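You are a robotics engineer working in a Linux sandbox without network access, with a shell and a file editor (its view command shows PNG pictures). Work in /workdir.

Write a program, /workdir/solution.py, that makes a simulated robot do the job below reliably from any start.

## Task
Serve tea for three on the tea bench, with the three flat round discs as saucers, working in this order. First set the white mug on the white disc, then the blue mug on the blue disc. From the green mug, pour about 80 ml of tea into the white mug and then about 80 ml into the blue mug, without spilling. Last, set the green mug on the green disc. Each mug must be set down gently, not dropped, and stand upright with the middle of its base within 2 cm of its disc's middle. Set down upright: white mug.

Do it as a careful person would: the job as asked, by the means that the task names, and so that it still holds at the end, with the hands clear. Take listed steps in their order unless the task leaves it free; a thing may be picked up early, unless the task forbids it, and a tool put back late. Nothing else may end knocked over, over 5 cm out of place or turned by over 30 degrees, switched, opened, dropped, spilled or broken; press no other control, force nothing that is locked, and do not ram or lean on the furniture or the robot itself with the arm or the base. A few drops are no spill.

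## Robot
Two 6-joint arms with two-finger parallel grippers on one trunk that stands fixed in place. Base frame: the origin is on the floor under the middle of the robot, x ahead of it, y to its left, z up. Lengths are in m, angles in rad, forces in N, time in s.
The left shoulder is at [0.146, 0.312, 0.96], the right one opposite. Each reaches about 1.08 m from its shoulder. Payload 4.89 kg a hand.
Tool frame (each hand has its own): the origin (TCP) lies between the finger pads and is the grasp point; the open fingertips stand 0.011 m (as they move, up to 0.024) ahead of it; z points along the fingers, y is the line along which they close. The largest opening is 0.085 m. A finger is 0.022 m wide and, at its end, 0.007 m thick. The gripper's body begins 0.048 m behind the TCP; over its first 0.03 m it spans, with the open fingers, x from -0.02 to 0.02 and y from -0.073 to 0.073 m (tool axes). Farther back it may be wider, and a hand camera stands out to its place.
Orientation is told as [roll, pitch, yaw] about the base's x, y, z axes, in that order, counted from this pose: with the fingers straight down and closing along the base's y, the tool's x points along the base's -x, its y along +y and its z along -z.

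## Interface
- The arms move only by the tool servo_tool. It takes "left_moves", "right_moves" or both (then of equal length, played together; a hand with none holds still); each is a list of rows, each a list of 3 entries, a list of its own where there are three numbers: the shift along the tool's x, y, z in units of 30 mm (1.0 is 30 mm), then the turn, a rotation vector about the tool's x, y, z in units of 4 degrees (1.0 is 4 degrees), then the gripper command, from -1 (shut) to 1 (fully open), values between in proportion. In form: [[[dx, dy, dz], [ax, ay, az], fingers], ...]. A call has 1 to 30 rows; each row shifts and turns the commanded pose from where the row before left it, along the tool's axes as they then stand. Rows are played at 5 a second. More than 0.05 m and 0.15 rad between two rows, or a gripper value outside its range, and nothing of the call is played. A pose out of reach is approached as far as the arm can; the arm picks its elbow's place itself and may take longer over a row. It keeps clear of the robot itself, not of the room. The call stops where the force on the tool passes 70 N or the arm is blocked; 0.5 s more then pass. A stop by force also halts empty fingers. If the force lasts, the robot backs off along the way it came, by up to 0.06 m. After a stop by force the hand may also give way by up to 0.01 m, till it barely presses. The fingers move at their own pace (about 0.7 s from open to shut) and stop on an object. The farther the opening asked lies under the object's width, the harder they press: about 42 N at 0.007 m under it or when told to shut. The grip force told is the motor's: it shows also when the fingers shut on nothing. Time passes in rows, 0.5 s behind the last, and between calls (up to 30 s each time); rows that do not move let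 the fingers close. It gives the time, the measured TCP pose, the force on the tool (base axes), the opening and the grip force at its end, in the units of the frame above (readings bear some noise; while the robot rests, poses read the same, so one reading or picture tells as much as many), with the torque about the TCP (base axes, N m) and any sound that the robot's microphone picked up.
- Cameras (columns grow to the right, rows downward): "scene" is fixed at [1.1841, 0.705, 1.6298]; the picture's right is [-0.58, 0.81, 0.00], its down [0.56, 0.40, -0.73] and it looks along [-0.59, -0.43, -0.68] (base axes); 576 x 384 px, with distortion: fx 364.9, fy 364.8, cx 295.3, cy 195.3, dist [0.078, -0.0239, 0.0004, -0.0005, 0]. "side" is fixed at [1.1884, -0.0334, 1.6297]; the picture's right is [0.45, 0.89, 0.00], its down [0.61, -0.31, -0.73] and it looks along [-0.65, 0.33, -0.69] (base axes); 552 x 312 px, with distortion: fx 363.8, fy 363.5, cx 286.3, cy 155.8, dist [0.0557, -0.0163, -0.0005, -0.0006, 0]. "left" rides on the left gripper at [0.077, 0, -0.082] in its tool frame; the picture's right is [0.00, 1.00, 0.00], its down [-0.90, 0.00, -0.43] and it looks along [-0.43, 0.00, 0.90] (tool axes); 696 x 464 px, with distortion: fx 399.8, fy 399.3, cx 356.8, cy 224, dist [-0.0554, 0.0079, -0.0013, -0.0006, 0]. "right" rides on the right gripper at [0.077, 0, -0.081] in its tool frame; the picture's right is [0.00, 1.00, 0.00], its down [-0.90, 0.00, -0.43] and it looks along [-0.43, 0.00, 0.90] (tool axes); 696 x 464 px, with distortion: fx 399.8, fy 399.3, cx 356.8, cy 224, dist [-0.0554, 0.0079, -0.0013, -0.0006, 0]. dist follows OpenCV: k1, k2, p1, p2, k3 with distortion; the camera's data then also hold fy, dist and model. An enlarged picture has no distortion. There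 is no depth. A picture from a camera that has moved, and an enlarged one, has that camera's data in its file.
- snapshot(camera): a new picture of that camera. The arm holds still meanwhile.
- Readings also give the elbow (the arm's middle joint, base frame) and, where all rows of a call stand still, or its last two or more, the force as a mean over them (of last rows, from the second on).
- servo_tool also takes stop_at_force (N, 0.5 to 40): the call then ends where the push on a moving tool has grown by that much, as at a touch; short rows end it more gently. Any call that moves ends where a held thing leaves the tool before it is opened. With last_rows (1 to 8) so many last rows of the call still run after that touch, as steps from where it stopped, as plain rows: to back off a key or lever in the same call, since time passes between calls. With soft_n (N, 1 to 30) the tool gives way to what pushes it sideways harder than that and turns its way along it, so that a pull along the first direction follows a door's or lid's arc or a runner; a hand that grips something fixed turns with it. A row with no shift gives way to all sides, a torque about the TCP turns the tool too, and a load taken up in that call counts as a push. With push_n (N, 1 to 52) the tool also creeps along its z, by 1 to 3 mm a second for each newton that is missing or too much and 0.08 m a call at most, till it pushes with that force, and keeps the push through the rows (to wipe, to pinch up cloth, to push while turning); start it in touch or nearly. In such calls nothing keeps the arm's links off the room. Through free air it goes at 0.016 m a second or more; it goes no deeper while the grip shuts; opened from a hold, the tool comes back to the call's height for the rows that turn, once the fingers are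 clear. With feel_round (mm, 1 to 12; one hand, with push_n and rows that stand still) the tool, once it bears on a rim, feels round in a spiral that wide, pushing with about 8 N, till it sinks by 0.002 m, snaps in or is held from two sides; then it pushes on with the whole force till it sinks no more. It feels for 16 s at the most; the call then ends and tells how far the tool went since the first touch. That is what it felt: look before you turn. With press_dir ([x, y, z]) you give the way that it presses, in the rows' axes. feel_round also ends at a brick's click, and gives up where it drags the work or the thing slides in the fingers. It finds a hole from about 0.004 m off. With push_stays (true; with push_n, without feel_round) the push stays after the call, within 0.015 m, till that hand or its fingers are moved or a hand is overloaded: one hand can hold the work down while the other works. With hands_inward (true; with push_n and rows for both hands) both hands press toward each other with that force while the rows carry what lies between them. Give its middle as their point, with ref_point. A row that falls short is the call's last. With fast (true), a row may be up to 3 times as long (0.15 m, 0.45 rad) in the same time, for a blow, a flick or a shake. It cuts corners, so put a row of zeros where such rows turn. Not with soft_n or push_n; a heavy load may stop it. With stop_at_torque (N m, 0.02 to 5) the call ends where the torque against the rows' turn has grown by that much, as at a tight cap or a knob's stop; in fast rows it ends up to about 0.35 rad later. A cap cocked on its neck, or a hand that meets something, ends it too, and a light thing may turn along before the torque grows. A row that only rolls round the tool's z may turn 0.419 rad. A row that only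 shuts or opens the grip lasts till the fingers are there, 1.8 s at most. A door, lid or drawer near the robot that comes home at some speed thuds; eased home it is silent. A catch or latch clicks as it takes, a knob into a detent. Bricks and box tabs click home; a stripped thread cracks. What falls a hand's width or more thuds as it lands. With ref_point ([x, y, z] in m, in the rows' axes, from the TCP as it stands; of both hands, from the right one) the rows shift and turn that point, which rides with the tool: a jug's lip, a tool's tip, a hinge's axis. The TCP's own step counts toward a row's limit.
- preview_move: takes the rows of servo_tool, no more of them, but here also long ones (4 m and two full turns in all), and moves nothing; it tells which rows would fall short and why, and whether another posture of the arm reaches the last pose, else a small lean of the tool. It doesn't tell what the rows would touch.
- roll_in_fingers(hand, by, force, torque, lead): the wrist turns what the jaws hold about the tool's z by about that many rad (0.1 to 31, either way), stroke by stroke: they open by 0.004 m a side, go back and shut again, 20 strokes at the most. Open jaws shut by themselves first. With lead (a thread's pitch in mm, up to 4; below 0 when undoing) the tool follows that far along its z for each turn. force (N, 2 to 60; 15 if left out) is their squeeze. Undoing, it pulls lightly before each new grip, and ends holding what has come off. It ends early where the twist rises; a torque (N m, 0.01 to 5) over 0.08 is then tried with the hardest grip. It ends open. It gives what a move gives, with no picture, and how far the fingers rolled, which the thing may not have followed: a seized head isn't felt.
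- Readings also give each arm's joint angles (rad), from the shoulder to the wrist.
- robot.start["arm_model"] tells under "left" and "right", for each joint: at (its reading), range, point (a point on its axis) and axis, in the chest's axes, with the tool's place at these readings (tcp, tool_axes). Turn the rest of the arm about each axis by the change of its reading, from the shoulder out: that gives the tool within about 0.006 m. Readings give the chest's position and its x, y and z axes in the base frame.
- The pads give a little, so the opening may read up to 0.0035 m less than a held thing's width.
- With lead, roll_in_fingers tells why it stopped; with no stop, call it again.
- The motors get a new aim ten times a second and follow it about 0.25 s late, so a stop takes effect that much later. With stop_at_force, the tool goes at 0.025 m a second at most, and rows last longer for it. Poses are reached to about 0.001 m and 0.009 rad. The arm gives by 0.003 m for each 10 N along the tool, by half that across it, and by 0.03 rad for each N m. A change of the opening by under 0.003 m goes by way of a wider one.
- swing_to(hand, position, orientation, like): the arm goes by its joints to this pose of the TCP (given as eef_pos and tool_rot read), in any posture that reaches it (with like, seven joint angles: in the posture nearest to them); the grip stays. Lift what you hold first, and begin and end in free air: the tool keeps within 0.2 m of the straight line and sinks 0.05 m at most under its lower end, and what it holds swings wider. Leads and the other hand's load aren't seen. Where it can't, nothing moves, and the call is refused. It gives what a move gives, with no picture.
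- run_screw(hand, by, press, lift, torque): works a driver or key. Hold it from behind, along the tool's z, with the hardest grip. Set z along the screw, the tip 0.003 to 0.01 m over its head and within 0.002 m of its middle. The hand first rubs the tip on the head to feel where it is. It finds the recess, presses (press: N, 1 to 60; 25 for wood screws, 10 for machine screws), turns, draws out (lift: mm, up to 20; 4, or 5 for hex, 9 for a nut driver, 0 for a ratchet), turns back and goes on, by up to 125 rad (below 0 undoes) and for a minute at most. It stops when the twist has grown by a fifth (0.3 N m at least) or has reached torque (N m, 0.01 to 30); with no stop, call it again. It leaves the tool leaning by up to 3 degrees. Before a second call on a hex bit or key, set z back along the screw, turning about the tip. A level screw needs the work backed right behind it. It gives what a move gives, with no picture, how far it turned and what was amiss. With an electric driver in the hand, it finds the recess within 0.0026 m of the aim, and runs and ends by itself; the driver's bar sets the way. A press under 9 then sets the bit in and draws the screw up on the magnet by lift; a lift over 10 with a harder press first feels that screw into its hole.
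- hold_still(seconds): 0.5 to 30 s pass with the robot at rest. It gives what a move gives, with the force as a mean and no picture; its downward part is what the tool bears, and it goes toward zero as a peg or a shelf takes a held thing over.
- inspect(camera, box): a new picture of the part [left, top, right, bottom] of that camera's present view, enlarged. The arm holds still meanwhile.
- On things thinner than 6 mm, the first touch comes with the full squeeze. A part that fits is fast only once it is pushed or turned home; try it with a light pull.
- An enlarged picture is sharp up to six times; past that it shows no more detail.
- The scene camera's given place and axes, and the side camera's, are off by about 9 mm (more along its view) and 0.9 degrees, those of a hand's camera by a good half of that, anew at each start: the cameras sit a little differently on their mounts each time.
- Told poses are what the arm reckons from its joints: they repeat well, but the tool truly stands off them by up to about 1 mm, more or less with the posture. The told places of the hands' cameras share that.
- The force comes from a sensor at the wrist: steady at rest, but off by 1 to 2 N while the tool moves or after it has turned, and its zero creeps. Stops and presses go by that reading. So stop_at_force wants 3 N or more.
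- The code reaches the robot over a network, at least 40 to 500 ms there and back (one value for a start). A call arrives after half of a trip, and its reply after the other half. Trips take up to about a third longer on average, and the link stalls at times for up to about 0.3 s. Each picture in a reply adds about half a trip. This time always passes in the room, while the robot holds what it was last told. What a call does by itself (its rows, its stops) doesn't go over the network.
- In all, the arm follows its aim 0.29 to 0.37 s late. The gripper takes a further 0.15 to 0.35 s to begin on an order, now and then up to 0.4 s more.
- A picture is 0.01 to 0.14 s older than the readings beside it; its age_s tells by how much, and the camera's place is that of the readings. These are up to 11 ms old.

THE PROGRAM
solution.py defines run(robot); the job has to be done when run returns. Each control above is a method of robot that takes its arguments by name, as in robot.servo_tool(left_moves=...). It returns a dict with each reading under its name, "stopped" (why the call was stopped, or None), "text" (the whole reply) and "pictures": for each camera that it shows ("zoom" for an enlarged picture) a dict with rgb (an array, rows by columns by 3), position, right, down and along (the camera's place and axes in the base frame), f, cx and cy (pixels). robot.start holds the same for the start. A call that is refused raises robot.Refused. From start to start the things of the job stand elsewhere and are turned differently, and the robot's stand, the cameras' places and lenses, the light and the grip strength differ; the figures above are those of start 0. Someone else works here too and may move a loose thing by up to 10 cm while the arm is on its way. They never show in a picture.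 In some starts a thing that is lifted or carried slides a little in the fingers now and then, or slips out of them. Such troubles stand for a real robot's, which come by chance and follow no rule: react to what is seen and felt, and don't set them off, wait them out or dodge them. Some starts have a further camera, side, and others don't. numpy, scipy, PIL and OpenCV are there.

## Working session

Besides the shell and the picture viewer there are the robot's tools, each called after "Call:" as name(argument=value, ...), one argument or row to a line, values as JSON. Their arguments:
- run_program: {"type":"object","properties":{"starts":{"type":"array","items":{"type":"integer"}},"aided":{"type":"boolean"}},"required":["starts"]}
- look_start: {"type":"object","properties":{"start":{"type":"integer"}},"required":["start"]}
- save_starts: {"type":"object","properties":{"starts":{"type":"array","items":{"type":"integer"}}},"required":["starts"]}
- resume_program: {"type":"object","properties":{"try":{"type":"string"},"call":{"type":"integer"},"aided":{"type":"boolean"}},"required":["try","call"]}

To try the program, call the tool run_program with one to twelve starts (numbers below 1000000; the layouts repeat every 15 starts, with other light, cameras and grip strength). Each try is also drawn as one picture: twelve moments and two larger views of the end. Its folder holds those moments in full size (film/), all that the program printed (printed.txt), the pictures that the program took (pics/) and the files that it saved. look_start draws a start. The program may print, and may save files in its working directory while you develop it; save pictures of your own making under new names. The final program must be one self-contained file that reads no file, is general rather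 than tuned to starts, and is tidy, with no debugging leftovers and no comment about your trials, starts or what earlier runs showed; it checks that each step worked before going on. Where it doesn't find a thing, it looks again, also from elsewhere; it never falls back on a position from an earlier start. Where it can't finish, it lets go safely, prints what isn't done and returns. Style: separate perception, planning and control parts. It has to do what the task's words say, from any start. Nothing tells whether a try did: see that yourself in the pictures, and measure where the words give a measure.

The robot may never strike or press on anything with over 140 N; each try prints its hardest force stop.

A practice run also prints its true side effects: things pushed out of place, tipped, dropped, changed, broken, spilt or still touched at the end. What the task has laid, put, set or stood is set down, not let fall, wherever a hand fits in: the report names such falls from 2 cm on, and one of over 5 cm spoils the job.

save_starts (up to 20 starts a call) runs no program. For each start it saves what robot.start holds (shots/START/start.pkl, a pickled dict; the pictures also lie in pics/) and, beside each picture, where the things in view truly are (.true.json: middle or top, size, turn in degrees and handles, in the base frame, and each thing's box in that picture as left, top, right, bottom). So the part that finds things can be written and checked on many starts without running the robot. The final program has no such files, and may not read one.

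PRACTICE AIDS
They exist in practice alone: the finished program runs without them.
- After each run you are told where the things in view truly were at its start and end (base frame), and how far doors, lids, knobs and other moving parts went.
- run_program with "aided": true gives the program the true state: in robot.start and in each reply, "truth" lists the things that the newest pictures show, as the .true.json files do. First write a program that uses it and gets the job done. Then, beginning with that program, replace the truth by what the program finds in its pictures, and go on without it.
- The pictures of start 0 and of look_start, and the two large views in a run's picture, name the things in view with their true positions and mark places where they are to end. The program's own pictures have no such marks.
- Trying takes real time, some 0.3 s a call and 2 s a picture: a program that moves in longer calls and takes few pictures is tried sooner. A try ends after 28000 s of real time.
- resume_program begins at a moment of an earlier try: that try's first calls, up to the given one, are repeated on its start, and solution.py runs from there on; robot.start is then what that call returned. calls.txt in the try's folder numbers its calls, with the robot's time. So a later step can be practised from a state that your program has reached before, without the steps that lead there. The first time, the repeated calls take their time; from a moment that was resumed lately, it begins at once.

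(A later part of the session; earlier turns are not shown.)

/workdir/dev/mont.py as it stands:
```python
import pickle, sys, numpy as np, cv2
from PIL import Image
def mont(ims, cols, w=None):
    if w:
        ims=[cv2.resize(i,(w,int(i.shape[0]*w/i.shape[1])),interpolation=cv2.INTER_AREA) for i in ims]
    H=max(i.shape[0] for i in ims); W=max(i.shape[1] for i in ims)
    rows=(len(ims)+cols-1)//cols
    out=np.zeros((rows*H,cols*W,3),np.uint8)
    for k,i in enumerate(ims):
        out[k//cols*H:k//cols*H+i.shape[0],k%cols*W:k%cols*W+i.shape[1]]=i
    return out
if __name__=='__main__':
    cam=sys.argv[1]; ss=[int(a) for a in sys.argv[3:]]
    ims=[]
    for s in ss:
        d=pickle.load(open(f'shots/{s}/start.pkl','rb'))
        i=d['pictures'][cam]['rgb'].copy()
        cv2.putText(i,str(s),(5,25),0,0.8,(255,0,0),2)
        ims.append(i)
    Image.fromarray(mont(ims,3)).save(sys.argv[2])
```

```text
truly, at the end (base frame, m): mug middle [0.625, -0.077, 0.853], turned 179.0 degrees; wear disc middle [0.643, -0.078, 0.803], turned -38.0 degrees; enamel mug middle [0.668, 0.148, 0.846], turned 177.0 degrees; wear disc middle [0.683, 0.147, 0.803], turned 102.0 degrees; enamel mug middle [0.854, 0.425, 0.84], turned 180.0 degrees; wear disc middle [0.703, 0.478, 0.803], turned -137.0 degrees; kettle switch middle [0.914, 0.112, 0.838], turned to 0.0 degrees (shut 0.0, open 14.0); kettle middle [1.01, 0.136, 0.914], turned -90.0 degrees; kettle base middle [1.01, 0.168, 0.811], turned -90.0 degrees
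truly, parts that move: kettle switch turns from 0 (shut) to 14 (open) degrees: 0 at the start, 0 to 0 on the way, 0 at the end; kettle lid turns from 0 (shut) to 82 (open) degrees: -0 at the start, -0 to -0 on the way, -0 at the end; microwave door turns from 0 (shut) to 100 (open) degrees: 0 at the start, 0 to 0 on the way, 0 at the end; spoons drawer slides from 0 (shut) to 429 (open) mm: 0 at the start, 0 to 0 on the way, 0 at the end; tea towels drawer slides from 0 (shut) to 429 (open) mm: -0 at the start, -0 to -0 on the way, -0 at the end
survey 5.0 aim err [-1.   0.2  0.6] 0.12 gap 0.085 0.0 F [0.0, -0.5, -2.2]
survey 11.9 aim err [0.1 0.5 0.6] 0.1 gap 0.085 0.1 F [1.4, 0.6, -6.8]
white left 50.0 0.0 0.015198744000000042
look 25.3 aim err [-0.4  0.5 -0. ] 0.11 gap 0.085 0.1 F [-0.6, 1.4, 2.8]
left 0.0
in 30.9 aim err [-0.9  0.7  0.4] 0.09 gap 0.0472 0.0 F [0.1, 0.2, -0.1]
closed 32.8 aim err [-0.9  0.6  0.5] 0.11 gap 0.0137 29.7 F [0.5, -0.2, -0.3]
      truth 34.8 white mug [0.913, -0.054, 0.872] 179.0 0
lifted 34.8 aim err [-0.5  0.8 -0.3] 0.17 gap 0.0137 29.4 F [-0.3, 0.9, -3.7]
route 26 0.8250000000000001 -0.44985928786928137 0.004384188999999983
      truth 39.1 white mug [0.624, -0.077, 0.872] 179.0 0
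hover 39.1 aim err [-1.1  0.  -0.6] 0.23 gap 0.0137 30.2 F [0.5, 0.3, -4.1]
   STOPPED 42.3 stopped in row 9 (left hand): the force on the tool changed by as much as was asked; the commanded pose now lies on the row's line, as far along as the tool got
      truth 42.3 white mug [0.625, -0.077, 0.854] 179.0 0
left 0.0031033106487838467
down 42.3 aim err [0. 0. 0.] 0.0 gap 0.0137 30.6 F [-0.2, 0.2, -1.4]
blue right 50.0 0.0 0.014468714999999965
look 62.9 aim err [-1.1  0.8  2.5] 0.33 gap 0.085 0.0 F [1.1, 0.3, -5.8]
left 0.0
in 68.6 aim err [-0.9  0.6  2.5] 0.21 gap 0.0472 0.0 F [-0.1, 0.2, -0.3]
closed 70.3 aim err [-1.   0.7  2.6] 0.21 gap 0.0129 30.2 F [0.0, -0.1, -0.3]
      truth 72.4 blue mug [0.822, 0.285, 0.865] -180.0 0
lifted 72.4 aim err [-0.5  0.7  2.3] 0.32 gap 0.0129 29.1 F [-0.1, 0.0, -1.8]
route 19 0.8250000000000001 -2.8488860334314188 0.08039482900000006
      truth 76.0 blue mug [0.667, 0.147, 0.864] 177.0 0
hover 76.0 aim err [-1.   0.6  1.7] 0.24 gap 0.0129 29.9 F [-0.1, 0.1, -2.1]
   STOPPED 79.1 stopped in row 9 (right hand): the force on the tool changed by as much as was asked; the commanded pose now lies on the row's line, as far along as the tool got
      truth 79.1 blue mug [0.668, 0.148, 0.846] 177.0 0
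left 0.005495639238060194
down 79.1 aim err [0. 0. 0.] 0.0 gap 0.0129 30.0 F [0.4, 0.1, 0.8]
wall 213.09622049331665

start 11: the program ran to its end; ended at 80 s after 39 calls; force stops 0; side effects: none; picture: runs/009_start11/film.png
truly, at the start (base frame, m): mug middle [0.829, -0.074, 0.847], turned 180.0 degrees; wear disc middle [0.692, 0.156, 0.803], turned 8.0 degrees; enamel mug middle [0.824, 0.278, 0.84], turned 180.0 degrees; wear disc middle [0.652, 0.301, 0.803], turned -76.0 degrees; enamel mug middle [0.773, 0.662, 0.84], turned 180.0 degrees; wear disc middle [0.67, 0.531, 0.803], turned -104.0 degrees
truly, at the end (base frame, m): mug middle [0.673, 0.156, 0.853], turned -180.0 degrees; wear disc middle [0.692, 0.156, 0.803], turned 8.0 degrees; enamel mug middle [0.636, 0.3, 0.846], turned -179.0 degrees; wear disc middle [0.652, 0.301, 0.803], turned -76.0 degrees; enamel mug middle [0.773, 0.662, 0.84], turned 180.0 degrees; wear disc middle [0.67, 0.531, 0.803], turned -104.0 degrees; kettle switch middle [0.914, 0.212, 0.838], turned to 0.0 degrees (shut 0.0, open 14.0)
truly, parts that move: microwave door turns from 0 (shut) to 100 (open) degrees: 0 at the start, 0 to 0 on the way, 0 at the end; kettle switch turns from 0 (shut) to 14 (open) degrees: 0 at the start, 0 to 0 on the way, 0 at the end; kettle lid turns from 0 (shut) to 82 (open) degrees: -0 at the start, -0 to -0 on the way, -0 at the end; tea things drawer slides from 0 (shut) to 429 (open) mm: 0 at the start, 0 to 0 on the way, 0 at the end; spare rags drawer slides from 0 (shut) to 429 (open) mm: 0 at the start, 0 to 0 on the way, 0 at the end
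survey 5.3 aim err [-0.5  0.6 -0.1] 0.15 gap 0.0852 0.1 F [-0.7, 4.5, 3.6]
survey 11.7 aim err [-0.   0.4  0.3] 0.08 gap 0.0852 0.0 F [-1.1, -2.4, -0.9]
white left 50.0 0.0 0.020998391999999977
look 24.9 aim err [ 0.7 -0.2 -0.4] 0.19 gap 0.0852 0.1 F [0.3, -4.3, -3.9]
left 0.0
in 30.3 aim err [1.1 0.3 0.9] 0.23 gap 0.0473 0.0 F [-0.2, -0.4, -0.5]
closed 32.0 aim err [1.  0.1 0.8] 0.25 gap 0.0139 43.6 F [0.3, -0.2, -0.2]
      truth 34.1 white mug [0.829, -0.074, 0.871] 180.0 0
lifted 34.1 aim err [ 1.   0.9 -0.3] 0.25 gap 0.0139 43.9 F [-0.2, 0.1, -3.9]
route 25 0.8250000000000001 0.5945642884151406 0.003888208999999976
      truth 38.1 white mug [0.673, 0.155, 0.871] -180.0 0
hover 38.1 aim err [0.5 0.  0.2] 0.14 gap 0.0139 43.9 F [0.2, -0.9, -3.5]
   STOPPED 41.1 stopped in row 9 (left hand): the force on the tool changed by as much as was asked; the commanded pose now lies on the row's line, as far along as the tool got
      truth 41.1 white mug [0.673, 0.156, 0.854] -180.0 0
left 0.00399500133074008
down 41.1 aim err [0. 0. 0.] 0.0 gap 0.0139 44.2 F [0.2, 0.0, -1.9]
blue right 50.0 0.0 0.012095585000000075
look 60.6 aim err [ 2.4 -1.1 -2.7] 0.59 gap 0.0852 0.0 F [-0.8, -1.8, -0.7]
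left 0.0
in 66.0 aim err [ 2.5 -1.3 -1.7] 0.51 gap 0.0473 0.0 F [0.3, -0.6, 0.4]
closed 67.8 aim err [ 2.5 -1.3 -1.6] 0.54 gap 0.0127 43.7 F [1.0, 0.3, 0.4]
      truth 69.9 blue mug [0.824, 0.277, 0.865] -179.0 0
lifted 69.9 aim err [ 2.8 -1.8 -1.6] 0.48 gap 0.0127 43.3 F [-0.1, -0.9, -1.3]
route 17 0.8250000000000001 0.36119758502175975 0.04346654300000008
      truth 73.2 blue mug [0.636, 0.3, 0.864] -179.0 0
hover 73.2 aim err [ 2.4 -0.6 -2.4] 0.61 gap 0.0127 43.8 F [0.3, -0.4, -1.4]
   STOPPED 76.4 stopped in row 9 (right hand): the force on the tool changed by as much as was asked; the commanded pose now lies on the row's line, as far along as the tool got
      truth 76.4 blue mug [0.636, 0.3, 0.846] -179.0 0
left 0.003207660619870566
down 76.4 aim err [0. 0. 0.] 0.0 gap 0.0127 43.8 F [0.2, -0.4, 0.0]
wall 255.01940298080444

start 12: the program ran to its end; ended at 84 s after 39 calls; force stops 0; side effects: none; picture: runs/009_start12/film.png
truly, at the start (base frame, m): mug middle [0.872, -0.099, 0.847], turned 180.0 degrees; wear disc middle [0.657, -0.186, 0.803], turned 146.0 degrees; enamel mug middle [0.848, 0.23, 0.84], turned -180.0 degrees; wear disc middle [0.706, 0.3, 0.803], turned 51.0 degrees; enamel mug middle [0.887, 0.44, 0.84], turned 180.0 degrees; wear disc middle [0.735, 0.643, 0.803], turned -59.0 degrees
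truly, at the end (base frame, m): mug middle [0.638, -0.186, 0.853], turned 179.0 degrees; wear disc middle [0.657, -0.186, 0.803], turned 146.0 degrees; enamel mug middle [0.69, 0.302, 0.846], turned 177.0 degrees; wear disc middle [0.706, 0.3, 0.803], turned 51.0 degrees; enamel mug middle [0.887, 0.44, 0.84], turned 180.0 degrees; wear disc middle [0.735, 0.643, 0.803], turned -59.0 degrees; kettle switch middle [0.913, 0.113, 0.838], turned to 0.0 degrees (shut 0.0, open 14.0); spoons drawer middle [0.818, 0.55, 0.66], slid to 0.0 (shut 0.0, open 0.429); kettle middle [1.01, 0.137, 0.914], turned -90.0 degrees; kettle base middle [1.01, 0.168, 0.811], turned -90.0 degrees
truly, parts that move: kettle switch turns from 0 (shut) to 14 (open) degrees: 0 at the start, 0 to 0 on the way, 0 at the end; kettle lid turns from 0 (shut) to 82 (open) degrees: -0 at the start, -0 to -0 on the way, -0 at the end; microwave door turns from 0 (shut) to 100 (open) degrees: 0 at the start, 0 to 0 on the way, 0 at the end; tea things drawer slides from 0 (shut) to 429 (open) mm: 0 at the start, 0 to 0 on the way, 0 at the end; spoons drawer slides from 0 (shut) to 429 (open) mm: 0 at the start, 0 to 0 on the way, 0 at the end
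survey 5.3 aim err [-0.1 -0.1  0.5] 0.22 gap 0.0851 0.2 F [2.3, -2.0, 3.7]
survey 12.0 aim err [0.4 0.2 0.3] 0.38 gap 0.0851 0.1 F [-0.4, -0.8, 12.7]
white left 50.0 0.0 0.01641200399999998
look 25.4 aim err [ 0.2 -0.4  0.7] 0.32 gap 0.0851 0.0 F [-2.7, 1.4, -3.2]
left 0.0
in 30.9 aim err [0.2 0.3 0.6] 0.33 gap 0.0473 0.0 F [0.9, 0.3, -0.2]
closed 33.3 aim err [0.1 0.3 0.6] 0.33 gap 0.014 37.4 F [0.7, 0.3, -0.5]
      truth 35.4 white mug [0.872, -0.099, 0.872] 180.0 0
lifted 35.4 aim err [ 0.  -0.2  0.9] 0.37 gap 0.014 37.8 F [-0.2, -0.4, -3.6]
route 22 0.8250000000000001 -0.366967891950678 0.004129787999999968
      truth 39.4 white mug [0.638, -0.186, 0.872] 179.0 0
hover 39.4 aim err [ 0.2 -0.1  0.4] 0.26 gap 0.014 38.3 F [1.3, -0.4, -3.7]
   STOPPED 42.6 stopped in row 9 (left hand): the force on the tool changed by as much as was asked; the commanded pose now lies on the row's line, as far along as the tool got
      truth 42.6 white mug [0.638, -0.186, 0.854] 179.0 0
left 0.003740193838282277
down 42.6 aim err [0. 0. 0.] 0.0 gap 0.014 37.9 F [-0.3, -0.2, -1.4]
blue right 50.0 0.0 0.01417434399999995
look 63.2 aim err [-0.2  1.6  4.2] 0.33 gap 0.0851 0.1 F [-0.3, -0.6, 13.0]
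left 0.0
in 68.6 aim err [-0.3  2.   4.2] 0.28 gap 0.0473 0.1 F [-0.8, 1.3, -1.3]
closed 71.0 aim err [-0.3  2.   4.3] 0.39 gap 0.0132 38.1 F [0.7, 0.5, -0.2]
      truth 73.1 blue mug [0.848, 0.231, 0.865] 180.0 0
lifted 73.1 aim err [-0.1  1.8  4.4] 0.28 gap 0.0132 37.7 F [0.1, 0.5, -3.3]
route 16 0.8250000000000001 -1.8641078241262563 0.0042480689999999655
      truth 76.3 blue mug [0.69, 0.302, 0.865] 178.0 0
hover 76.3 aim err [-0.2  1.7  4.6] 0.26 gap 0.0132 37.5 F [-0.1, -0.2, -3.0]
   STOPPED 79.5 stopped in row 9 (right hand): the force on the tool changed by as much as was asked; the commanded pose now lies on the row's line, as far along as the tool got
      truth 79.5 blue mug [0.69, 0.302, 0.846] 178.0 0
left 0.007762043265463519
down 79.5 aim err [0. 0. 0.] 0.0 gap 0.0132 37.7 F [0.1, 0.2, 1.1]
wall 212.33598709106445
```

```bash
cd /workdir && ls && ls src dev runs && cat src/a_common.py
```

```text
dev
pics
runs
shots
solution.py
src
start0
dev:
base.py
dry.py
dry2.py
e1.py
e2.py
e3.py
e4.py
e5.py
e6.py
e7.py
e8.py
m.png
m1.png
m2.png
mont.py
mp.py
util.py

runs:
002_start0
003_start0
004_start0
005_start0
006_start0
007_start0
008_start0
008_start15
009_start1
009_start10
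009_start11
009_start12
009_start2
009_start3
009_start4
009_start5
009_start6
009_start7
009_start8
009_start9

src:
a_common.py
c_plan.py
d_control.py
"""Serve tea for three: set two mugs on their discs, pour into both, set the third down.

Parts: geometry, perception (model fits to the hand cameras' pictures), planning
(grips, routes and the pour), control (the arms) and the job that ties them together.
Poses are 4 x 4 matrices in the base frame; lengths are in m, angles in rad.
"""
from dataclasses import dataclass
from itertools import product

import cv2
import numpy as np
from scipy import ndimage
from scipy.optimize import brentq
from scipy.spatial.transform import Rotation, Slerp

# ---------------------------------------------------------------------------
# Geometry
# ---------------------------------------------------------------------------

DEG = np.pi / 180
X, Y, Z = np.eye(3)
FINGERS_DOWN = np.diag([-1.0, 1.0, -1.0])
HANDS = ("left", "right")
COLOURS = ("white", "blue", "green")


@dataclass(frozen=True)
class Shape:
    """A kind of mug. Its frame: origin in the middle of the base, z up, handle toward -x."""
    height: float
    rim: float        # radius of the middle line of the rounded rim
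    bead: float       # half the thickness of the rim
    wall: float       # outer radius
    bore: float       # inner radius
    floor: float      # height of the inner bottom
    handle: tuple     # (radius, height) along the handle's outer face, from the top down
    bow: tuple        # (radius, height) of the middle of the handle's upper bend


CHINA = Shape(0.095, 0.0368, 0.0022, 0.039, 0.0345, 0.006,
              ((0.046, 0.081), (0.053, 0.083), (0.061, 0.080), (0.069, 0.073),
               (0.075, 0.063), (0.077, 0.053)), (0.054, 0.060))
ENAMEL = Shape(0.080, 0.0412, 0.0018, 0.040, 0.0375, 0.003,
               ((0.046, 0.069), (0.053, 0.071), (0.061, 0.070), (0.068, 0.066),
                (0.073, 0.059), (0.075, 0.051)), (0.055, 0.051))
SHAPES = {"white": CHINA, "blue": ENAMEL, "green": ENAMEL}
HANDLE_WIDTH = 0.014
DISC_RADIUS = 0.0495
DISC_HEIGHT = 0.006


def shift(offset):
    pose = np.eye(4)
    pose[:3, 3] = offset
    return pose


def turn(axis, angle):
    pose = np.eye(4)
    pose[:3, :3] = cv2.Rodrigues(np.asarray(axis, float) * angle)[0]
    return pose


def moved(pose, points):
    return np.asarray(points) @ pose[:3, :3].T + pose[:3, 3]


def unit(vectors):
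    return vectors / np.maximum(np.linalg.norm(vectors, axis=-1, keepdims=True), 1e-12)


def wrapped(angle):
    return (angle + np.pi) % (2 * np.pi) - np.pi


def standing(place, heading):
    return shift(place) @ turn(Z, heading)


def heading_of(pose):
    return np.arctan2(-pose[0, 1], pose[1, 1])


def tilt_of(pose):
    return np.arccos(np.clip(pose[2, 2], -1, 1))


def apart(a, b):
    """Distance and angle between two poses."""
    cosine = (np.trace(a[:3, :3].T @ b[:3, :3]) - 1) / 2
    return np.linalg.norm(a[:3, 3] - b[:3, 3]), np.arccos(np.clip(cosine, -1, 1))


def between(poses, marks, wanted):
    """Poses at the wanted marks along a path whose poses lie at the given marks."""
    poses = np.asarray(poses)
    wanted = np.clip(wanted, marks[0], marks[-1])
    result = np.tile(np.eye(4), (len(wanted), 1, 1))
    result[:, :3, :3] = Slerp(marks, Rotation.from_matrix(poses[:, :3, :3]))(wanted).as_matrix()
    for axis in range(3):
        result[:, axis, 3] = np.interp(wanted, marks, poses[:, axis, 3])
    return result


def spokes(count):
    angles = np.arange(count) * 2 * np.pi / count
    return np.stack([np.cos(angles), np.sin(angles), 0 * angles], axis=1)


def leaning(lean):
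    """Tool with its camera on top and its fingers raised from straight down toward +x."""
    return turn(Y, -lean) @ turn(X, np.pi)
```

```bash
cd /workdir && cat src/c_plan.py && cat src/d_control.py
```

```text
# ---------------------------------------------------------------------------
# Planning
# ---------------------------------------------------------------------------

CARRY_LIFT = 0.025      # a carried mug's base over the bench
STAND_OFF = 0.05        # the open hand waits this far back from a handle
ROOM_WANTED = 0.025     # passing closer than this to anything costs extra
ROOM_NEEDED = 0.003

# The hand as balls (x, y, z, radius) in the tool frame: fingers, knuckles, body, wrist, camera.
HAND_BALLS = np.array(
    [(0, side * y, z, r) for side in (-1, 1)
     for y, z, r in ((0.026, 0.008, 0.014), (0.030, -0.012, 0.016), (0.042, -0.034, 0.018),
                     (0.045, -0.060, 0.021), (0.018, -0.045, 0.021))]
    + [(0, 0, z, 0.039) for z in (-0.095, -0.125, -0.16, -0.2, -0.245)]
    + [(0.082, 0, -0.092, 0.03)])


class ArmModel:
    """Closed-form posture of a six-joint arm with an offset wrist, elbow up."""

    def __init__(self, start, hand):
        model = start["arm_model"][hand]
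        points = np.array(model["point"]) + start["chest position"]
        self.base, shoulder, _, elbow, wrist, knuckle, _ = points
        across = unit(np.array(model["axis"][1]))
        self.upper = np.linalg.norm(np.cross(elbow - shoulder, across))
        self.fore = np.linalg.norm(np.cross(wrist - elbow, across))
        self.offset = (knuckle - self.base) @ across
        hand_span = np.array(model["tcp"]) + start["chest position"] - knuckle
        self.link = np.linalg.norm(np.cross(hand_span, model["axis"][6]))
        self.tool = abs(hand_span @ model["axis"][6])
        self.twist_limit = min(np.abs(model["range"][6])) - 0.03

    def bearing(self, points):
        """Heading of the arm's plane when its last links stand over these points."""
        way = np.asarray(points)[..., :2] - self.base[:2]
        sine = self.offset / np.maximum(np.linalg.norm(way, axis=-1), abs(self.offset))
        return np.arctan2(way[..., 1], way[..., 0]) - np.arcsin(sine)

    def posture(self, tools):
        """For tool poses: reach to spare (below 0: out of range), last joint's angle, wrist balls."""
        tools = np.asarray(tools).reshape(-1, 4, 4)
        along = tools[:, :3, 2]
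        flange = tools[:, :3, 3] - self.tool * along
        bearing = self.bearing(flange)
        across = np.stack([-np.sin(bearing), np.cos(bearing), 0 * bearing], axis=1)
        link = np.cross(along, across)
        bend = np.linalg.norm(link, axis=1)
        knuckle = flange - self.link * unit(link)
        wrist = knuckle - self.offset * across
        span = np.linalg.norm(wrist - self.base, axis=1)
        twist = np.arctan2(np.sum(link * tools[:, :3, 1], axis=1),
                           -np.sum(link * tools[:, :3, 0], axis=1))
        spare = np.minimum(self.upper + self.fore - 0.006 - span, span - 0.17)
        spare[(np.abs(twist) > self.twist_limit) | (bend < 0.4)] = -1.0
        centres = np.stack([knuckle, (knuckle + wrist) / 2, wrist], axis=1)
        return spare, twist, np.concatenate([centres, np.full((len(tools), 3, 1), 0.05)], axis=2)

    def twisted(self, tool, twist):
        """The tool pose rolled about its own axis so that the last joint stands at twist."""
        return tool @ turn(Z, twist - self.posture(tool)[1][0])

    def strain(self, tools, posts):
        """Cost of passing through these tool poses; infinite if out of range or in collision."""
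        tools = np.asarray(tools)
        spare, twist, wrist = self.posture(tools)
        if spare.min() < 0 or np.ptp(twist) > np.pi:
            return np.inf
        balls = np.concatenate([placed_balls(tools, HAND_BALLS), wrist], axis=1)
        return crowding(room_around(balls, posts)) + 40 * max(0.0, 0.04 - spare.min())


def placed_balls(poses, balls):
    centres = np.einsum("nij,bj->nbi", poses[:, :3, :3], balls[:, :3]) + poses[:, None, :3, 3]
    return np.concatenate([centres, np.broadcast_to(balls[:, 3:], (len(poses), len(balls), 1))], 2)


def mug_posts(shape, pose):
    """A standing mug as upright posts (x, y, top, radius): its body and its handle."""
    posts = [(0, 0, shape.height, shape.rim + shape.bead)]
    posts += [(0.004 - radius, 0, height, 0.008) for radius, height in shape.handle[1::2]]
    return placed_balls(pose[None], np.array(posts))[0]


def room_around(balls, posts):
    """Least distance between balls (x, y, z, radius) and posts (x, y, top, radius)."""
    if not len(posts):
        return np.inf
    balls = balls.reshape(-1, 1, 4)
    aside = np.maximum(np.linalg.norm(balls[..., :2] - posts[:, :2], axis=2) - posts[:, 3], 0)
    above = np.maximum(balls[..., 2] - posts[:, 2], 0)
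    return (np.hypot(aside, above) - balls[..., 3]).min()


def room_around_mug(shape, poses, posts):
    """Least distance between an upright mug at these poses and the posts."""
    if not len(posts):
        return np.inf
    parts = placed_balls(poses, np.array([(0, 0, 0, shape.rim + shape.bead), (-0.06, 0, 0.015, 0.016)]))
    parts = parts.reshape(-1, 1, 4)
    aside = np.linalg.norm(parts[..., :2] - posts[:, :2], axis=2) - posts[:, 3] - parts[..., 3]
    return np.maximum(aside, parts[..., 2] - posts[:, 2]).min()


def crowding(room):
    return np.inf if room < ROOM_NEEDED else 4 * max(0.0, 1 - room / ROOM_WANTED) ** 2


def pinch(shape, lean):
    """Tool pose in the mug's frame with the pads across the handle's upper bend.

    There the handle bears on the whole width of the pads, which keeps a full mug level.
    """
    radius, height = shape.bow
    return shift([-radius, 0, height]) @ leaning(lean) @ shift([0.003, 0, -0.025])


def backed_off(tool, distance=STAND_OFF):
    return tool @ shift([0, 0, -distance])


def way_in(tool):
    return [backed_off(tool, distance) for distance in (STAND_OFF, STAND_OFF / 2, 0)]


def plan_heading(model, place, mug, tools_at, posts):
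    """Best (cost, heading) for a held mug at a place, without the wrist passing its end stop."""
    side = np.sign(wrapped(heading_of(mug) - model.bearing(mug[:3, 3])))
    headings = model.bearing(place) + side * np.arange(12, 80, 6) * DEG
    return min((model.strain(tools_at(standing(place, heading)), posts) + abs(heading), heading)
               for heading in headings)


def plan_set_down(model, mug, grip, place, posts):
    return plan_heading(model, place, mug, lambda goal: way_in(goal @ grip), posts)


def plan_pour(model, mug, grip, mouth, posts):
    def tools_at(site):
        poses = [pouring(site, tilt * DEG) for tilt in (0, 25, 45, 66)] + [beside(site, 1), beside(site, -1)]
        return [pose @ grip for pose in poses[:4]]
    return plan_heading(model, mouth, mug, tools_at, posts)


def plan_grip(models, shape, mug, place, mouths, posts):
    """Choose (hand, lean, swing) to take a mug to a place, pouring into the mouths on the way.

    Swing turns the hand about the mug's axis; the closing fingers turn the mug along.
    """
    options = []
    for (hand, model), lean, swing in product(models.items(), (50, 42, 34, 26, 58),
                                              (0, -3, 3, -6, 6, -9, 9, -13, 13)):
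        held = mug @ turn(Z, swing * DEG)
        grip = pinch(shape, lean * DEG)
        cost = abs(lean - 50) / 16 + abs(swing) / 8
        cost += model.strain(way_in(held @ grip) + [shift(CARRY_LIFT * Z) @ held @ grip], posts)
        options.append((cost, hand, lean * DEG, swing * DEG))
    best, choice = np.inf, None
    for cost, hand, lean, swing in sorted(options):
        if cost >= best:
            break
        held, grip = mug @ turn(Z, swing), pinch(shape, lean)
        cost += plan_set_down(models[hand], held, grip, place, posts)[0] / 2
        cost += sum(plan_pour(models[hand], held, grip, mouth, posts)[0] for mouth in mouths) / 2
        if cost < best:
            best, choice = cost, (hand, lean, swing)
    return choice


def plan_carry(model, shape, grip, start, goal, posts):
    """Upright mug poses from start to goal: round the posts if there is room, else over them."""
    a, b = start[:3, 3], goal[:3, 3]
    sides = [wrapped(heading_of(pose) - model.bearing(pose[:3, 3])) for pose in (start, goal)]
    lanes = min(a[0], b[0]) - np.arange(0, 0.21, 0.04)
    detours = [[]] + [[(x, a[1]), (x, b[1])] for x in lanes]
    detours += [[(a[:2] + b[:2]) / 2 + step] for step in product(np.arange(-0.2, 0.21, 0.05), repeat=2)]
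    tightest = min(room_around_mug(shape, pose[None], posts) for pose in (start, goal))
    bonus = max(0.0, 2 * ROOM_NEEDED - tightest)
    low = min(a[2], b[2])
    best, route = np.inf, None
    for level, detour in product(sorted({low, max(a[2], b[2]), low + 0.1}), detours):
        corners = np.array([a] + [(*xy, level) for xy in (a[:2], *detour, b[:2])] + [b])
        marks = np.r_[0, np.cumsum(np.linalg.norm(np.diff(corners, axis=0), axis=1) + 1e-6)]
        cost = 3 * marks[-1] + 10 * (level - low)
        if cost >= best:
            continue
        steps = np.linspace(0, marks[-1], int(marks[-1] / 0.012) + 2)
        places = np.stack([np.interp(steps, marks, corners[:, k]) for k in range(3)], axis=1)
        headings = model.bearing(places) + np.interp(steps, marks[[1, -2]], sides)
        poses = np.array([standing(*pair) for pair in zip(places, headings)])
        cost += crowding(room_around_mug(shape, poses, posts) + bonus)
        if cost < best:
            cost += model.strain(poses @ grip, posts)
        if cost < best:
            best, route = cost, poses
    return route


def pouring(site, tilt):
    """Pose of the tea mug tilted over a mouth (site: the mouth's middle, x along the pour).

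    The whole mug stays above the mouth's plane. The lip stands a little past the middle,
    as a thin stream creeps back along the wall before it falls.
    """
    lip = np.array([ENAMEL.rim + ENAMEL.bead, 0, ENAMEL.height])
    over = 0.006 + ENAMEL.height * np.cos(tilt)
    return site @ shift([0.008, 0, over]) @ turn(Y, tilt) @ shift(-lip)


def beside(site, side):
    """Pose of a held mug from which its hand's camera sees down past it to the site."""
    return site @ shift([0, side * 0.115, 0.02])


# ---------------------------------------------------------------------------
# Control
# ---------------------------------------------------------------------------

ROW_SECONDS = 0.2
MAX_ROWS = 30
WIDEST = 0.085
BRISK = (0.22, 0.68)     # top speeds in m/s and rad/s
STEADY = (0.12, 0.4)
GENTLE = (0.04, 0.15)


class Trouble(Exception):
    """A step did not work."""


class Arm:
    def __init__(self, robot, hand):
        self.robot, self.hand = robot, hand
        self.model = ArmModel(robot.start, hand)
        self.reply = robot.start
        self.aim = self.pose
        self.fingers = 1.0

    @property
    def pose(self):
        pose = shift(self.reply[self.hand + "_eef_pos"])
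        pose[:3, :3] = Rotation.from_euler("xyz", self.reply[self.hand + "_tool_rot"]).as_matrix() @ FINGERS_DOWN
        return pose

    @property
    def gap(self):
        return self.reply[self.hand + "_finger_gap"]

    @property
    def holding(self):
        return self.fingers < -0.9 and self.gap > 0.003

    def play(self, poses, **options):
        """One row to each pose; returns why the call was stopped, or None."""
        rows = []
        for pose in poses:
            step = np.linalg.inv(self.aim) @ pose
            spin = Rotation.from_matrix(step[:3, :3]).as_rotvec() / (4 * DEG)
            rows.append([np.round(step[:3, 3] / 0.03, 6).tolist(), np.round(spin, 6).tolist(), self.fingers])
            self.aim = pose
        try:
            self.reply = self.robot.servo_tool(**{self.hand + "_moves": rows}, **options)
        except self.robot.Refused as refusal:
            self.aim = self.pose
            return str(refusal)
        distance, angle = apart(self.aim, self.pose)
        short = distance > 0.006 or angle > 2.5 * DEG
        if short or self.reply["stopped"]:
            self.aim = self.pose
        return self.reply["stopped"] or ("it fell short" if short else None)

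    def follow(self, poses, speed=BRISK):
        """Move through the poses, easing in and out."""
        path = [self.aim] + list(poses)
        seconds = [max(np.divide(apart(a, b), speed)) + 1e-6 for a, b in zip(path, path[1:])]
        marks = np.r_[0, np.cumsum(seconds)]
        calls = int(marks[-1] / ROW_SECONDS / (MAX_ROWS - 3)) + 1
        rows = int(np.ceil(marks[-1] / ROW_SECONDS / calls)) + 2
        pace = np.minimum(3, np.minimum(np.arange(rows) + 1, rows - np.arange(rows)))
        for call in range(calls):
            stopped = self.play(between(path, marks, (call + np.cumsum(pace) / pace.sum()) * marks[-1] / calls))
            if stopped:
                raise Trouble(f"the {self.hand} arm stopped: {stopped}")

    def feel_to(self, pose, step, force):
        """Creep to a pose, ending at a touch; returns the distance that was left."""
        rows = min(MAX_ROWS, int(np.ceil(apart(self.aim, pose)[0] / step + 1e-6)))
        self.play(between([self.aim, pose], [0, 1], np.arange(1, rows + 1) / rows), stop_at_force=force)
        return apart(self.aim, pose)[0]

    def travel(self, goal, height):
        """Take the empty hand to a pose by way of a clear height, unwinding the wrist if need be."""
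        first, last = (shift(max(0.0, height - pose[2, 3]) * Z) @ pose for pose in (self.aim, goal))
        twist, wanted = self.model.posture([first, last])[1]
        if abs(wanted - twist) > 1.5:
            if apart(self.aim, first)[0] > 0.002:
                self.follow([first])
            rows = int(abs(wanted - twist) / 0.35) + 1
            stopped = self.play([first @ turn(Z, (wanted - twist) * (row + 1) / rows) for row in range(rows)])
            if stopped:
                raise Trouble(f"the {self.hand} wrist stopped: {stopped}")
            first, twist = self.aim, wanted
        shares = np.linspace(0, 1, 9)
        across = [self.model.twisted(pose, twist + share * (wanted - twist))
                  for pose, share in zip(between([first, last], [0, 1], shares), shares)]
        self.follow(across + [goal])

    def open_to(self, gap):
        self.fingers = 2 * gap / WIDEST - 1
        self.play([self.aim])

    def rest(self, seconds):
        self.reply = self.robot.hold_still(seconds=seconds)
```

```bash
cd /workdir && cat dev/e8.py dev/util.py dev/mp.py dev/dry2.py; nproc; free -g
```

```text
import time, json
class Spy:
    def __init__(s,robot):
        s.r=robot; s.start=robot.start; s.Refused=robot.Refused; s.t0=time.time(); s.log=[]; s.clock=0
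        T=robot.start['truth']; s.T=T; s.st={}
        mugs=[t for t in T if 'mug' in t['name']]; discs=[t for t in T if 'disc' in t['name']]
        for c,m,d in zip(COLOURS,mugs,discs): s.st[c+' mug']=m; s.st[c+' disc']=d
        s.last=robot.start
    def upd(s,r):
        for t in r.get('truth',[]):
            ks=[k for k in s.st if s.st[k]['name']==t['name']]
            if ks:
                k=min(ks,key=lambda k:np.linalg.norm(np.subtract(s.st[k]['centre'],t['centre'])))
                if np.linalg.norm(np.subtract(s.st[k]['centre'],t['centre']))>0.0025 or abs(t['tilt']-s.st[k]['tilt'])>1: print('      truth',s.clock,k,t['centre'],t['yaw'],t['tilt'])
                s.st[k]=t
        return r
    def servo_tool(s,**k):
        r=s.r.servo_tool(**k); s.clock=r['clock']; s.last=r
        if r['stopped']: print('   STOPPED',r['clock'],r['stopped'])
        for l in r['text'].split('\n'):
            if 'sound' in l or 'heard' in l: print('   ',l)
        return s.upd(r)
    def hold_still(s,**k): return s.upd(s.r.hold_still(**k))
    def snap(s,h,tag):
        r=s.upd(s.r.snapshot(camera=h))
        s.log.append(dict(tag=tag,hand=h,truth=dict(s.st),pos=s.last[h+'_eef_pos'],rot=s.last[h+'_tool_rot'],gap=s.last[h+'_finger_gap']))
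        json.dump(s.log,open('log.json','w'))
    def mug(s,c):
        t=s.st[c+' mug']; h=(t['yaw']-180)*DEG; o=0.019 if c=='white' else 0.016
        return standing([t['centre'][0]+o*np.cos(h),t['centre'][1]+o*np.sin(h),t['centre'][2]-SHAPES[c].height/2+(0.0005 if c=='white' else 0)],wrapped(h))
    def disc(s,c): return np.array(s.st[c+' disc']['centre'])+0.003*Z
CAMT=shift([-0.077,0,0.082])
def run(robot):
    R=Spy(robot); arms={h:Arm(R,h) for h in HANDS}
    def err(a,tag):
        print(tag,R.clock,'aim err',((a.pose[:3,3]-a.aim[:3,3])*1000).round(1),round(apart(a.pose,a.aim)[1]/DEG,2),'gap',a.gap,a.reply[a.hand+'_finger_force'],'F',a.reply[a.hand+'_ft_force'])
    def survey(h,x,y,z,lean):
        a=arms[h]; hd=min(0,a.model.bearing([x,y])-15*DEG)
        a.travel(standing([x,y,z],hd)@leaning(lean*DEG)@CAMT,1.13); R.snap(h,'survey'); err(a,'survey')
    survey('left',0.55,0.56,1.33,50)
    survey('right',0.55,0.0,1.33,50)
    for c in ('white','blue'):
      for attempt in range(3):
        try:
            sh=SHAPES[c]
            posts=np.concatenate([mug_posts(SHAPES[o],R.mug(o)) for o in COLOURS if o!=c])
            t0=time.process_time()
            h,lean,swing=plan_grip({h:a.model for h,a in arms.items()},sh,R.mug(c),R.disc(c),[],posts)
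            print(c,h,lean/DEG,swing/DEG,time.process_time()-t0)
            a=arms[h]; o=arms['left' if h=='right' else 'right']
            park=standing([0.5,0.6 if h=='right' else -0.5,1.2],0)
            if abs(o.aim[1,3])<0.45:
                hd=o.model.bearing(park[:3,3])-20*DEG
                o.travel(park@turn(Z,hd)@leaning(50*DEG),1.13)
            grip=pinch(sh,lean)
            look=shift(0.08*Z)@backed_off(R.mug(c)@turn(Z,swing)@grip)
            m0=R.mug(c)
            a.fingers=1.0
            a.travel(look,1.13); R.snap(h,'look '+c); err(a,'look')
            if apart(m0,R.mug(c))[0]>0.01: raise Trouble('moved')
            a.fingers=0.1
            tool=R.mug(c)@turn(Z,swing)@grip
            a.follow([backed_off(tool)]); R.snap(h,'pre '+c)
            if apart(m0,R.mug(c))[0]>0.01: raise Trouble('moved')
            print('left',a.feel_to(tool,0.005,6)); err(a,'in')
            a.open_to(0); err(a,'closed')
            a.follow([shift(CARRY_LIFT*Z)@tool],GENTLE); R.snap(h,'held '+c); err(a,'lifted')
            start=a.aim@np.linalg.inv(grip)
            cost,hd=plan_set_down(a.model,start,grip,R.disc(c),posts)
            goal=standing(R.disc(c),hd)
            t0=time.process_time()
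            route=plan_carry(a.model,sh,grip,start,shift((CARRY_LIFT-0.006)*Z)@goal,posts)
            print('route',len(route),route[:,2,3].max(),hd/DEG,time.process_time()-t0)
            a.follow(route@grip,STEADY); R.snap(h,'hover '+c); err(a,'hover')
            print('left',a.feel_to(shift(-0.003*Z)@goal@grip,0.0025,4)); err(a,'down')
            a.open_to(0.047)
            a.follow([backed_off(a.aim)],STEADY); R.snap(h,'after '+c)
            break
        except Trouble as e:
            print('TROUBLE',e); R.snap(h,'trouble '+c); a.open_to(0.085); a.follow([shift(0.08*Z)@a.aim])
    print('wall',time.time()-R.t0)
import json,glob,sys,numpy as np,cv2,os
sys.path.insert(0,'/workdir/dev')
from PIL import Image
from mont import mont
def load(f):
    f=f[:-4] if f.endswith('.png') else f
    p=json.load(open(f+'.json'))
    for k in('position','right','down','along','dist'):
        if k in p: p[k]=np.array(p[k],float)
    p['rgb']=np.array(Image.open(f+'.png').convert('RGB')); p['file']=f; return p
def save(im,f='/workdir/dev/m.png'): Image.fromarray(im).save(f)
import sys,glob; sys.path.insert(0,'/workdir/dev')
from mont import *
import os
out=sys.argv[1]; cols=int(sys.argv[2]); fs=sys.argv[3:]
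ims=[]
for f in fs:
    i=np.array(Image.open(f).convert('RGB')); cv2.putText(i,os.path.basename(f)[:-4],(5,20),0,0.6,(255,0,0),2); ims.append(i)
W=max(i.shape[1] for i in ims)
Image.fromarray(mont(ims,cols,w=min(W,1900//cols))).save(out)
import sys,pickle,numpy as np,json,glob,os; sys.path.insert(0,'/workdir'); sys.path.insert(0,'/workdir/dev')
from base import *
def truth(n):
    seen={}
    for f in sorted(glob.glob(f'/workdir/shots/{n}/pics/*.true.json'),key=lambda f:-len(json.load(open(f))['things'])):
        for o in json.load(open(f))['things']:
            o.pop('box',None); seen[json.dumps(o)]=o
    return list(seen.values())
class Fake:
    class Refused(Exception): pass
    def __init__(s,n):
        s.start=pickle.load(open(f'/workdir/shots/{n}/start.pkl','rb')); s.start['truth']=truth(n); s.cur={k:v for k,v in s.start.items()}
        s.k={h:Kin(s.start,h) for h in('left','right')}; s.q={h:s.k[h].at for h in s.k}; s.P={h:pose(s.start,h) for h in s.k}
    def servo_tool(s,**kw):
        s.cur=dict(s.cur)
        for h in s.k:
            p,R=s.P[h]
            rows=kw.get(h+'_moves',[]); assert len(rows)<=30
            for dd,a,g in rows:
                roll=np.abs(dd).max()==0 and a[0]==0==a[1]
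                assert np.linalg.norm(dd)*.03<=0.05 and np.radians(np.linalg.norm(a)*4)<=(0.419 if roll else 0.15),(dd,a)
                p=p+R@np.array(dd)*0.03; R=R@Rot.from_rotvec(np.radians(a)*4).as_matrix()
                q,ok=s.k[h].ik(p,R,s.q[h]); s.q[h]=q
                if not ok or (q<s.k[h].rng[:,0]).any() or (q>s.k[h].rng[:,1]).any(): print('  BAD',h,p.round(3),q.round(2),ok)
                s.cur['clock']=round(s.cur['clock']+0.2,1)
            s.P[h]=p,R
            s.cur[h+'_eef_pos']=p.tolist(); s.cur[h+'_tool_rot']=rpy(R).tolist(); s.cur[h+'_joint angles']=np.insert(s.q[h],2,0).round(2)
        s.cur['clock']+=0.7
        return s.cur
    def snapshot(s,**k): return s.start
    def inspect(s,**k): return s.start
    def hold_still(s,**k): return s.cur
if __name__=='__main__':
    import solution; os.chdir('/tmp')
    for n in sys.argv[1:]:
        print('== start',n); solution.run(Fake(int(n)))
2
               total        used        free      shared  buff/cache   available
Mem:               3           0           3           0           0           3
Swap:              0           0           0
```

```bash
cd /workdir && ls runs/009_start1/pics | head -40; python dev/mp.py dev/m.png 3 runs/009_start1/pics/0{01,02,03,04,05,06,07,08,09,10,11,12}*.png; cat runs/009_start1/pics/003*.json
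```

```text
000_left.json
000_left.png
000_right.json
000_right.png
000_scene.json
000_scene.png
000_side.json
000_side.png
004_left.json
004_left.png
008_right.json
008_right.png
013_left.json
013_left.png
016_left.json
016_left.png
021_left.json
021_left.png
024_left.json
024_left.png
029_left.json
029_left.png
035_left.json
035_left.png
037_left.json
037_left.png
042_left.json
042_left.png
045_left.json
045_left.png
050_left.json
050_left.pngTraceback (most recent call last):
  File "/workdir/dev/mp.py", line 7, in <module>
    i=np.array(Image.open(f).convert('RGB')); cv2.putText(i,os.path.basename(f)[:-4],(5,20),0,0.6,(255,0,0),2); ims.append(i)
               ~~~~~~~~~~^^^
    fp = builtins.open(filename, "rb")
FileNotFoundError: [Errno 2] No such file or directory: 'runs/009_start1/pics/001*.png'
cat: 'runs/009_start1/pics/003*.json': No such file or directory
```

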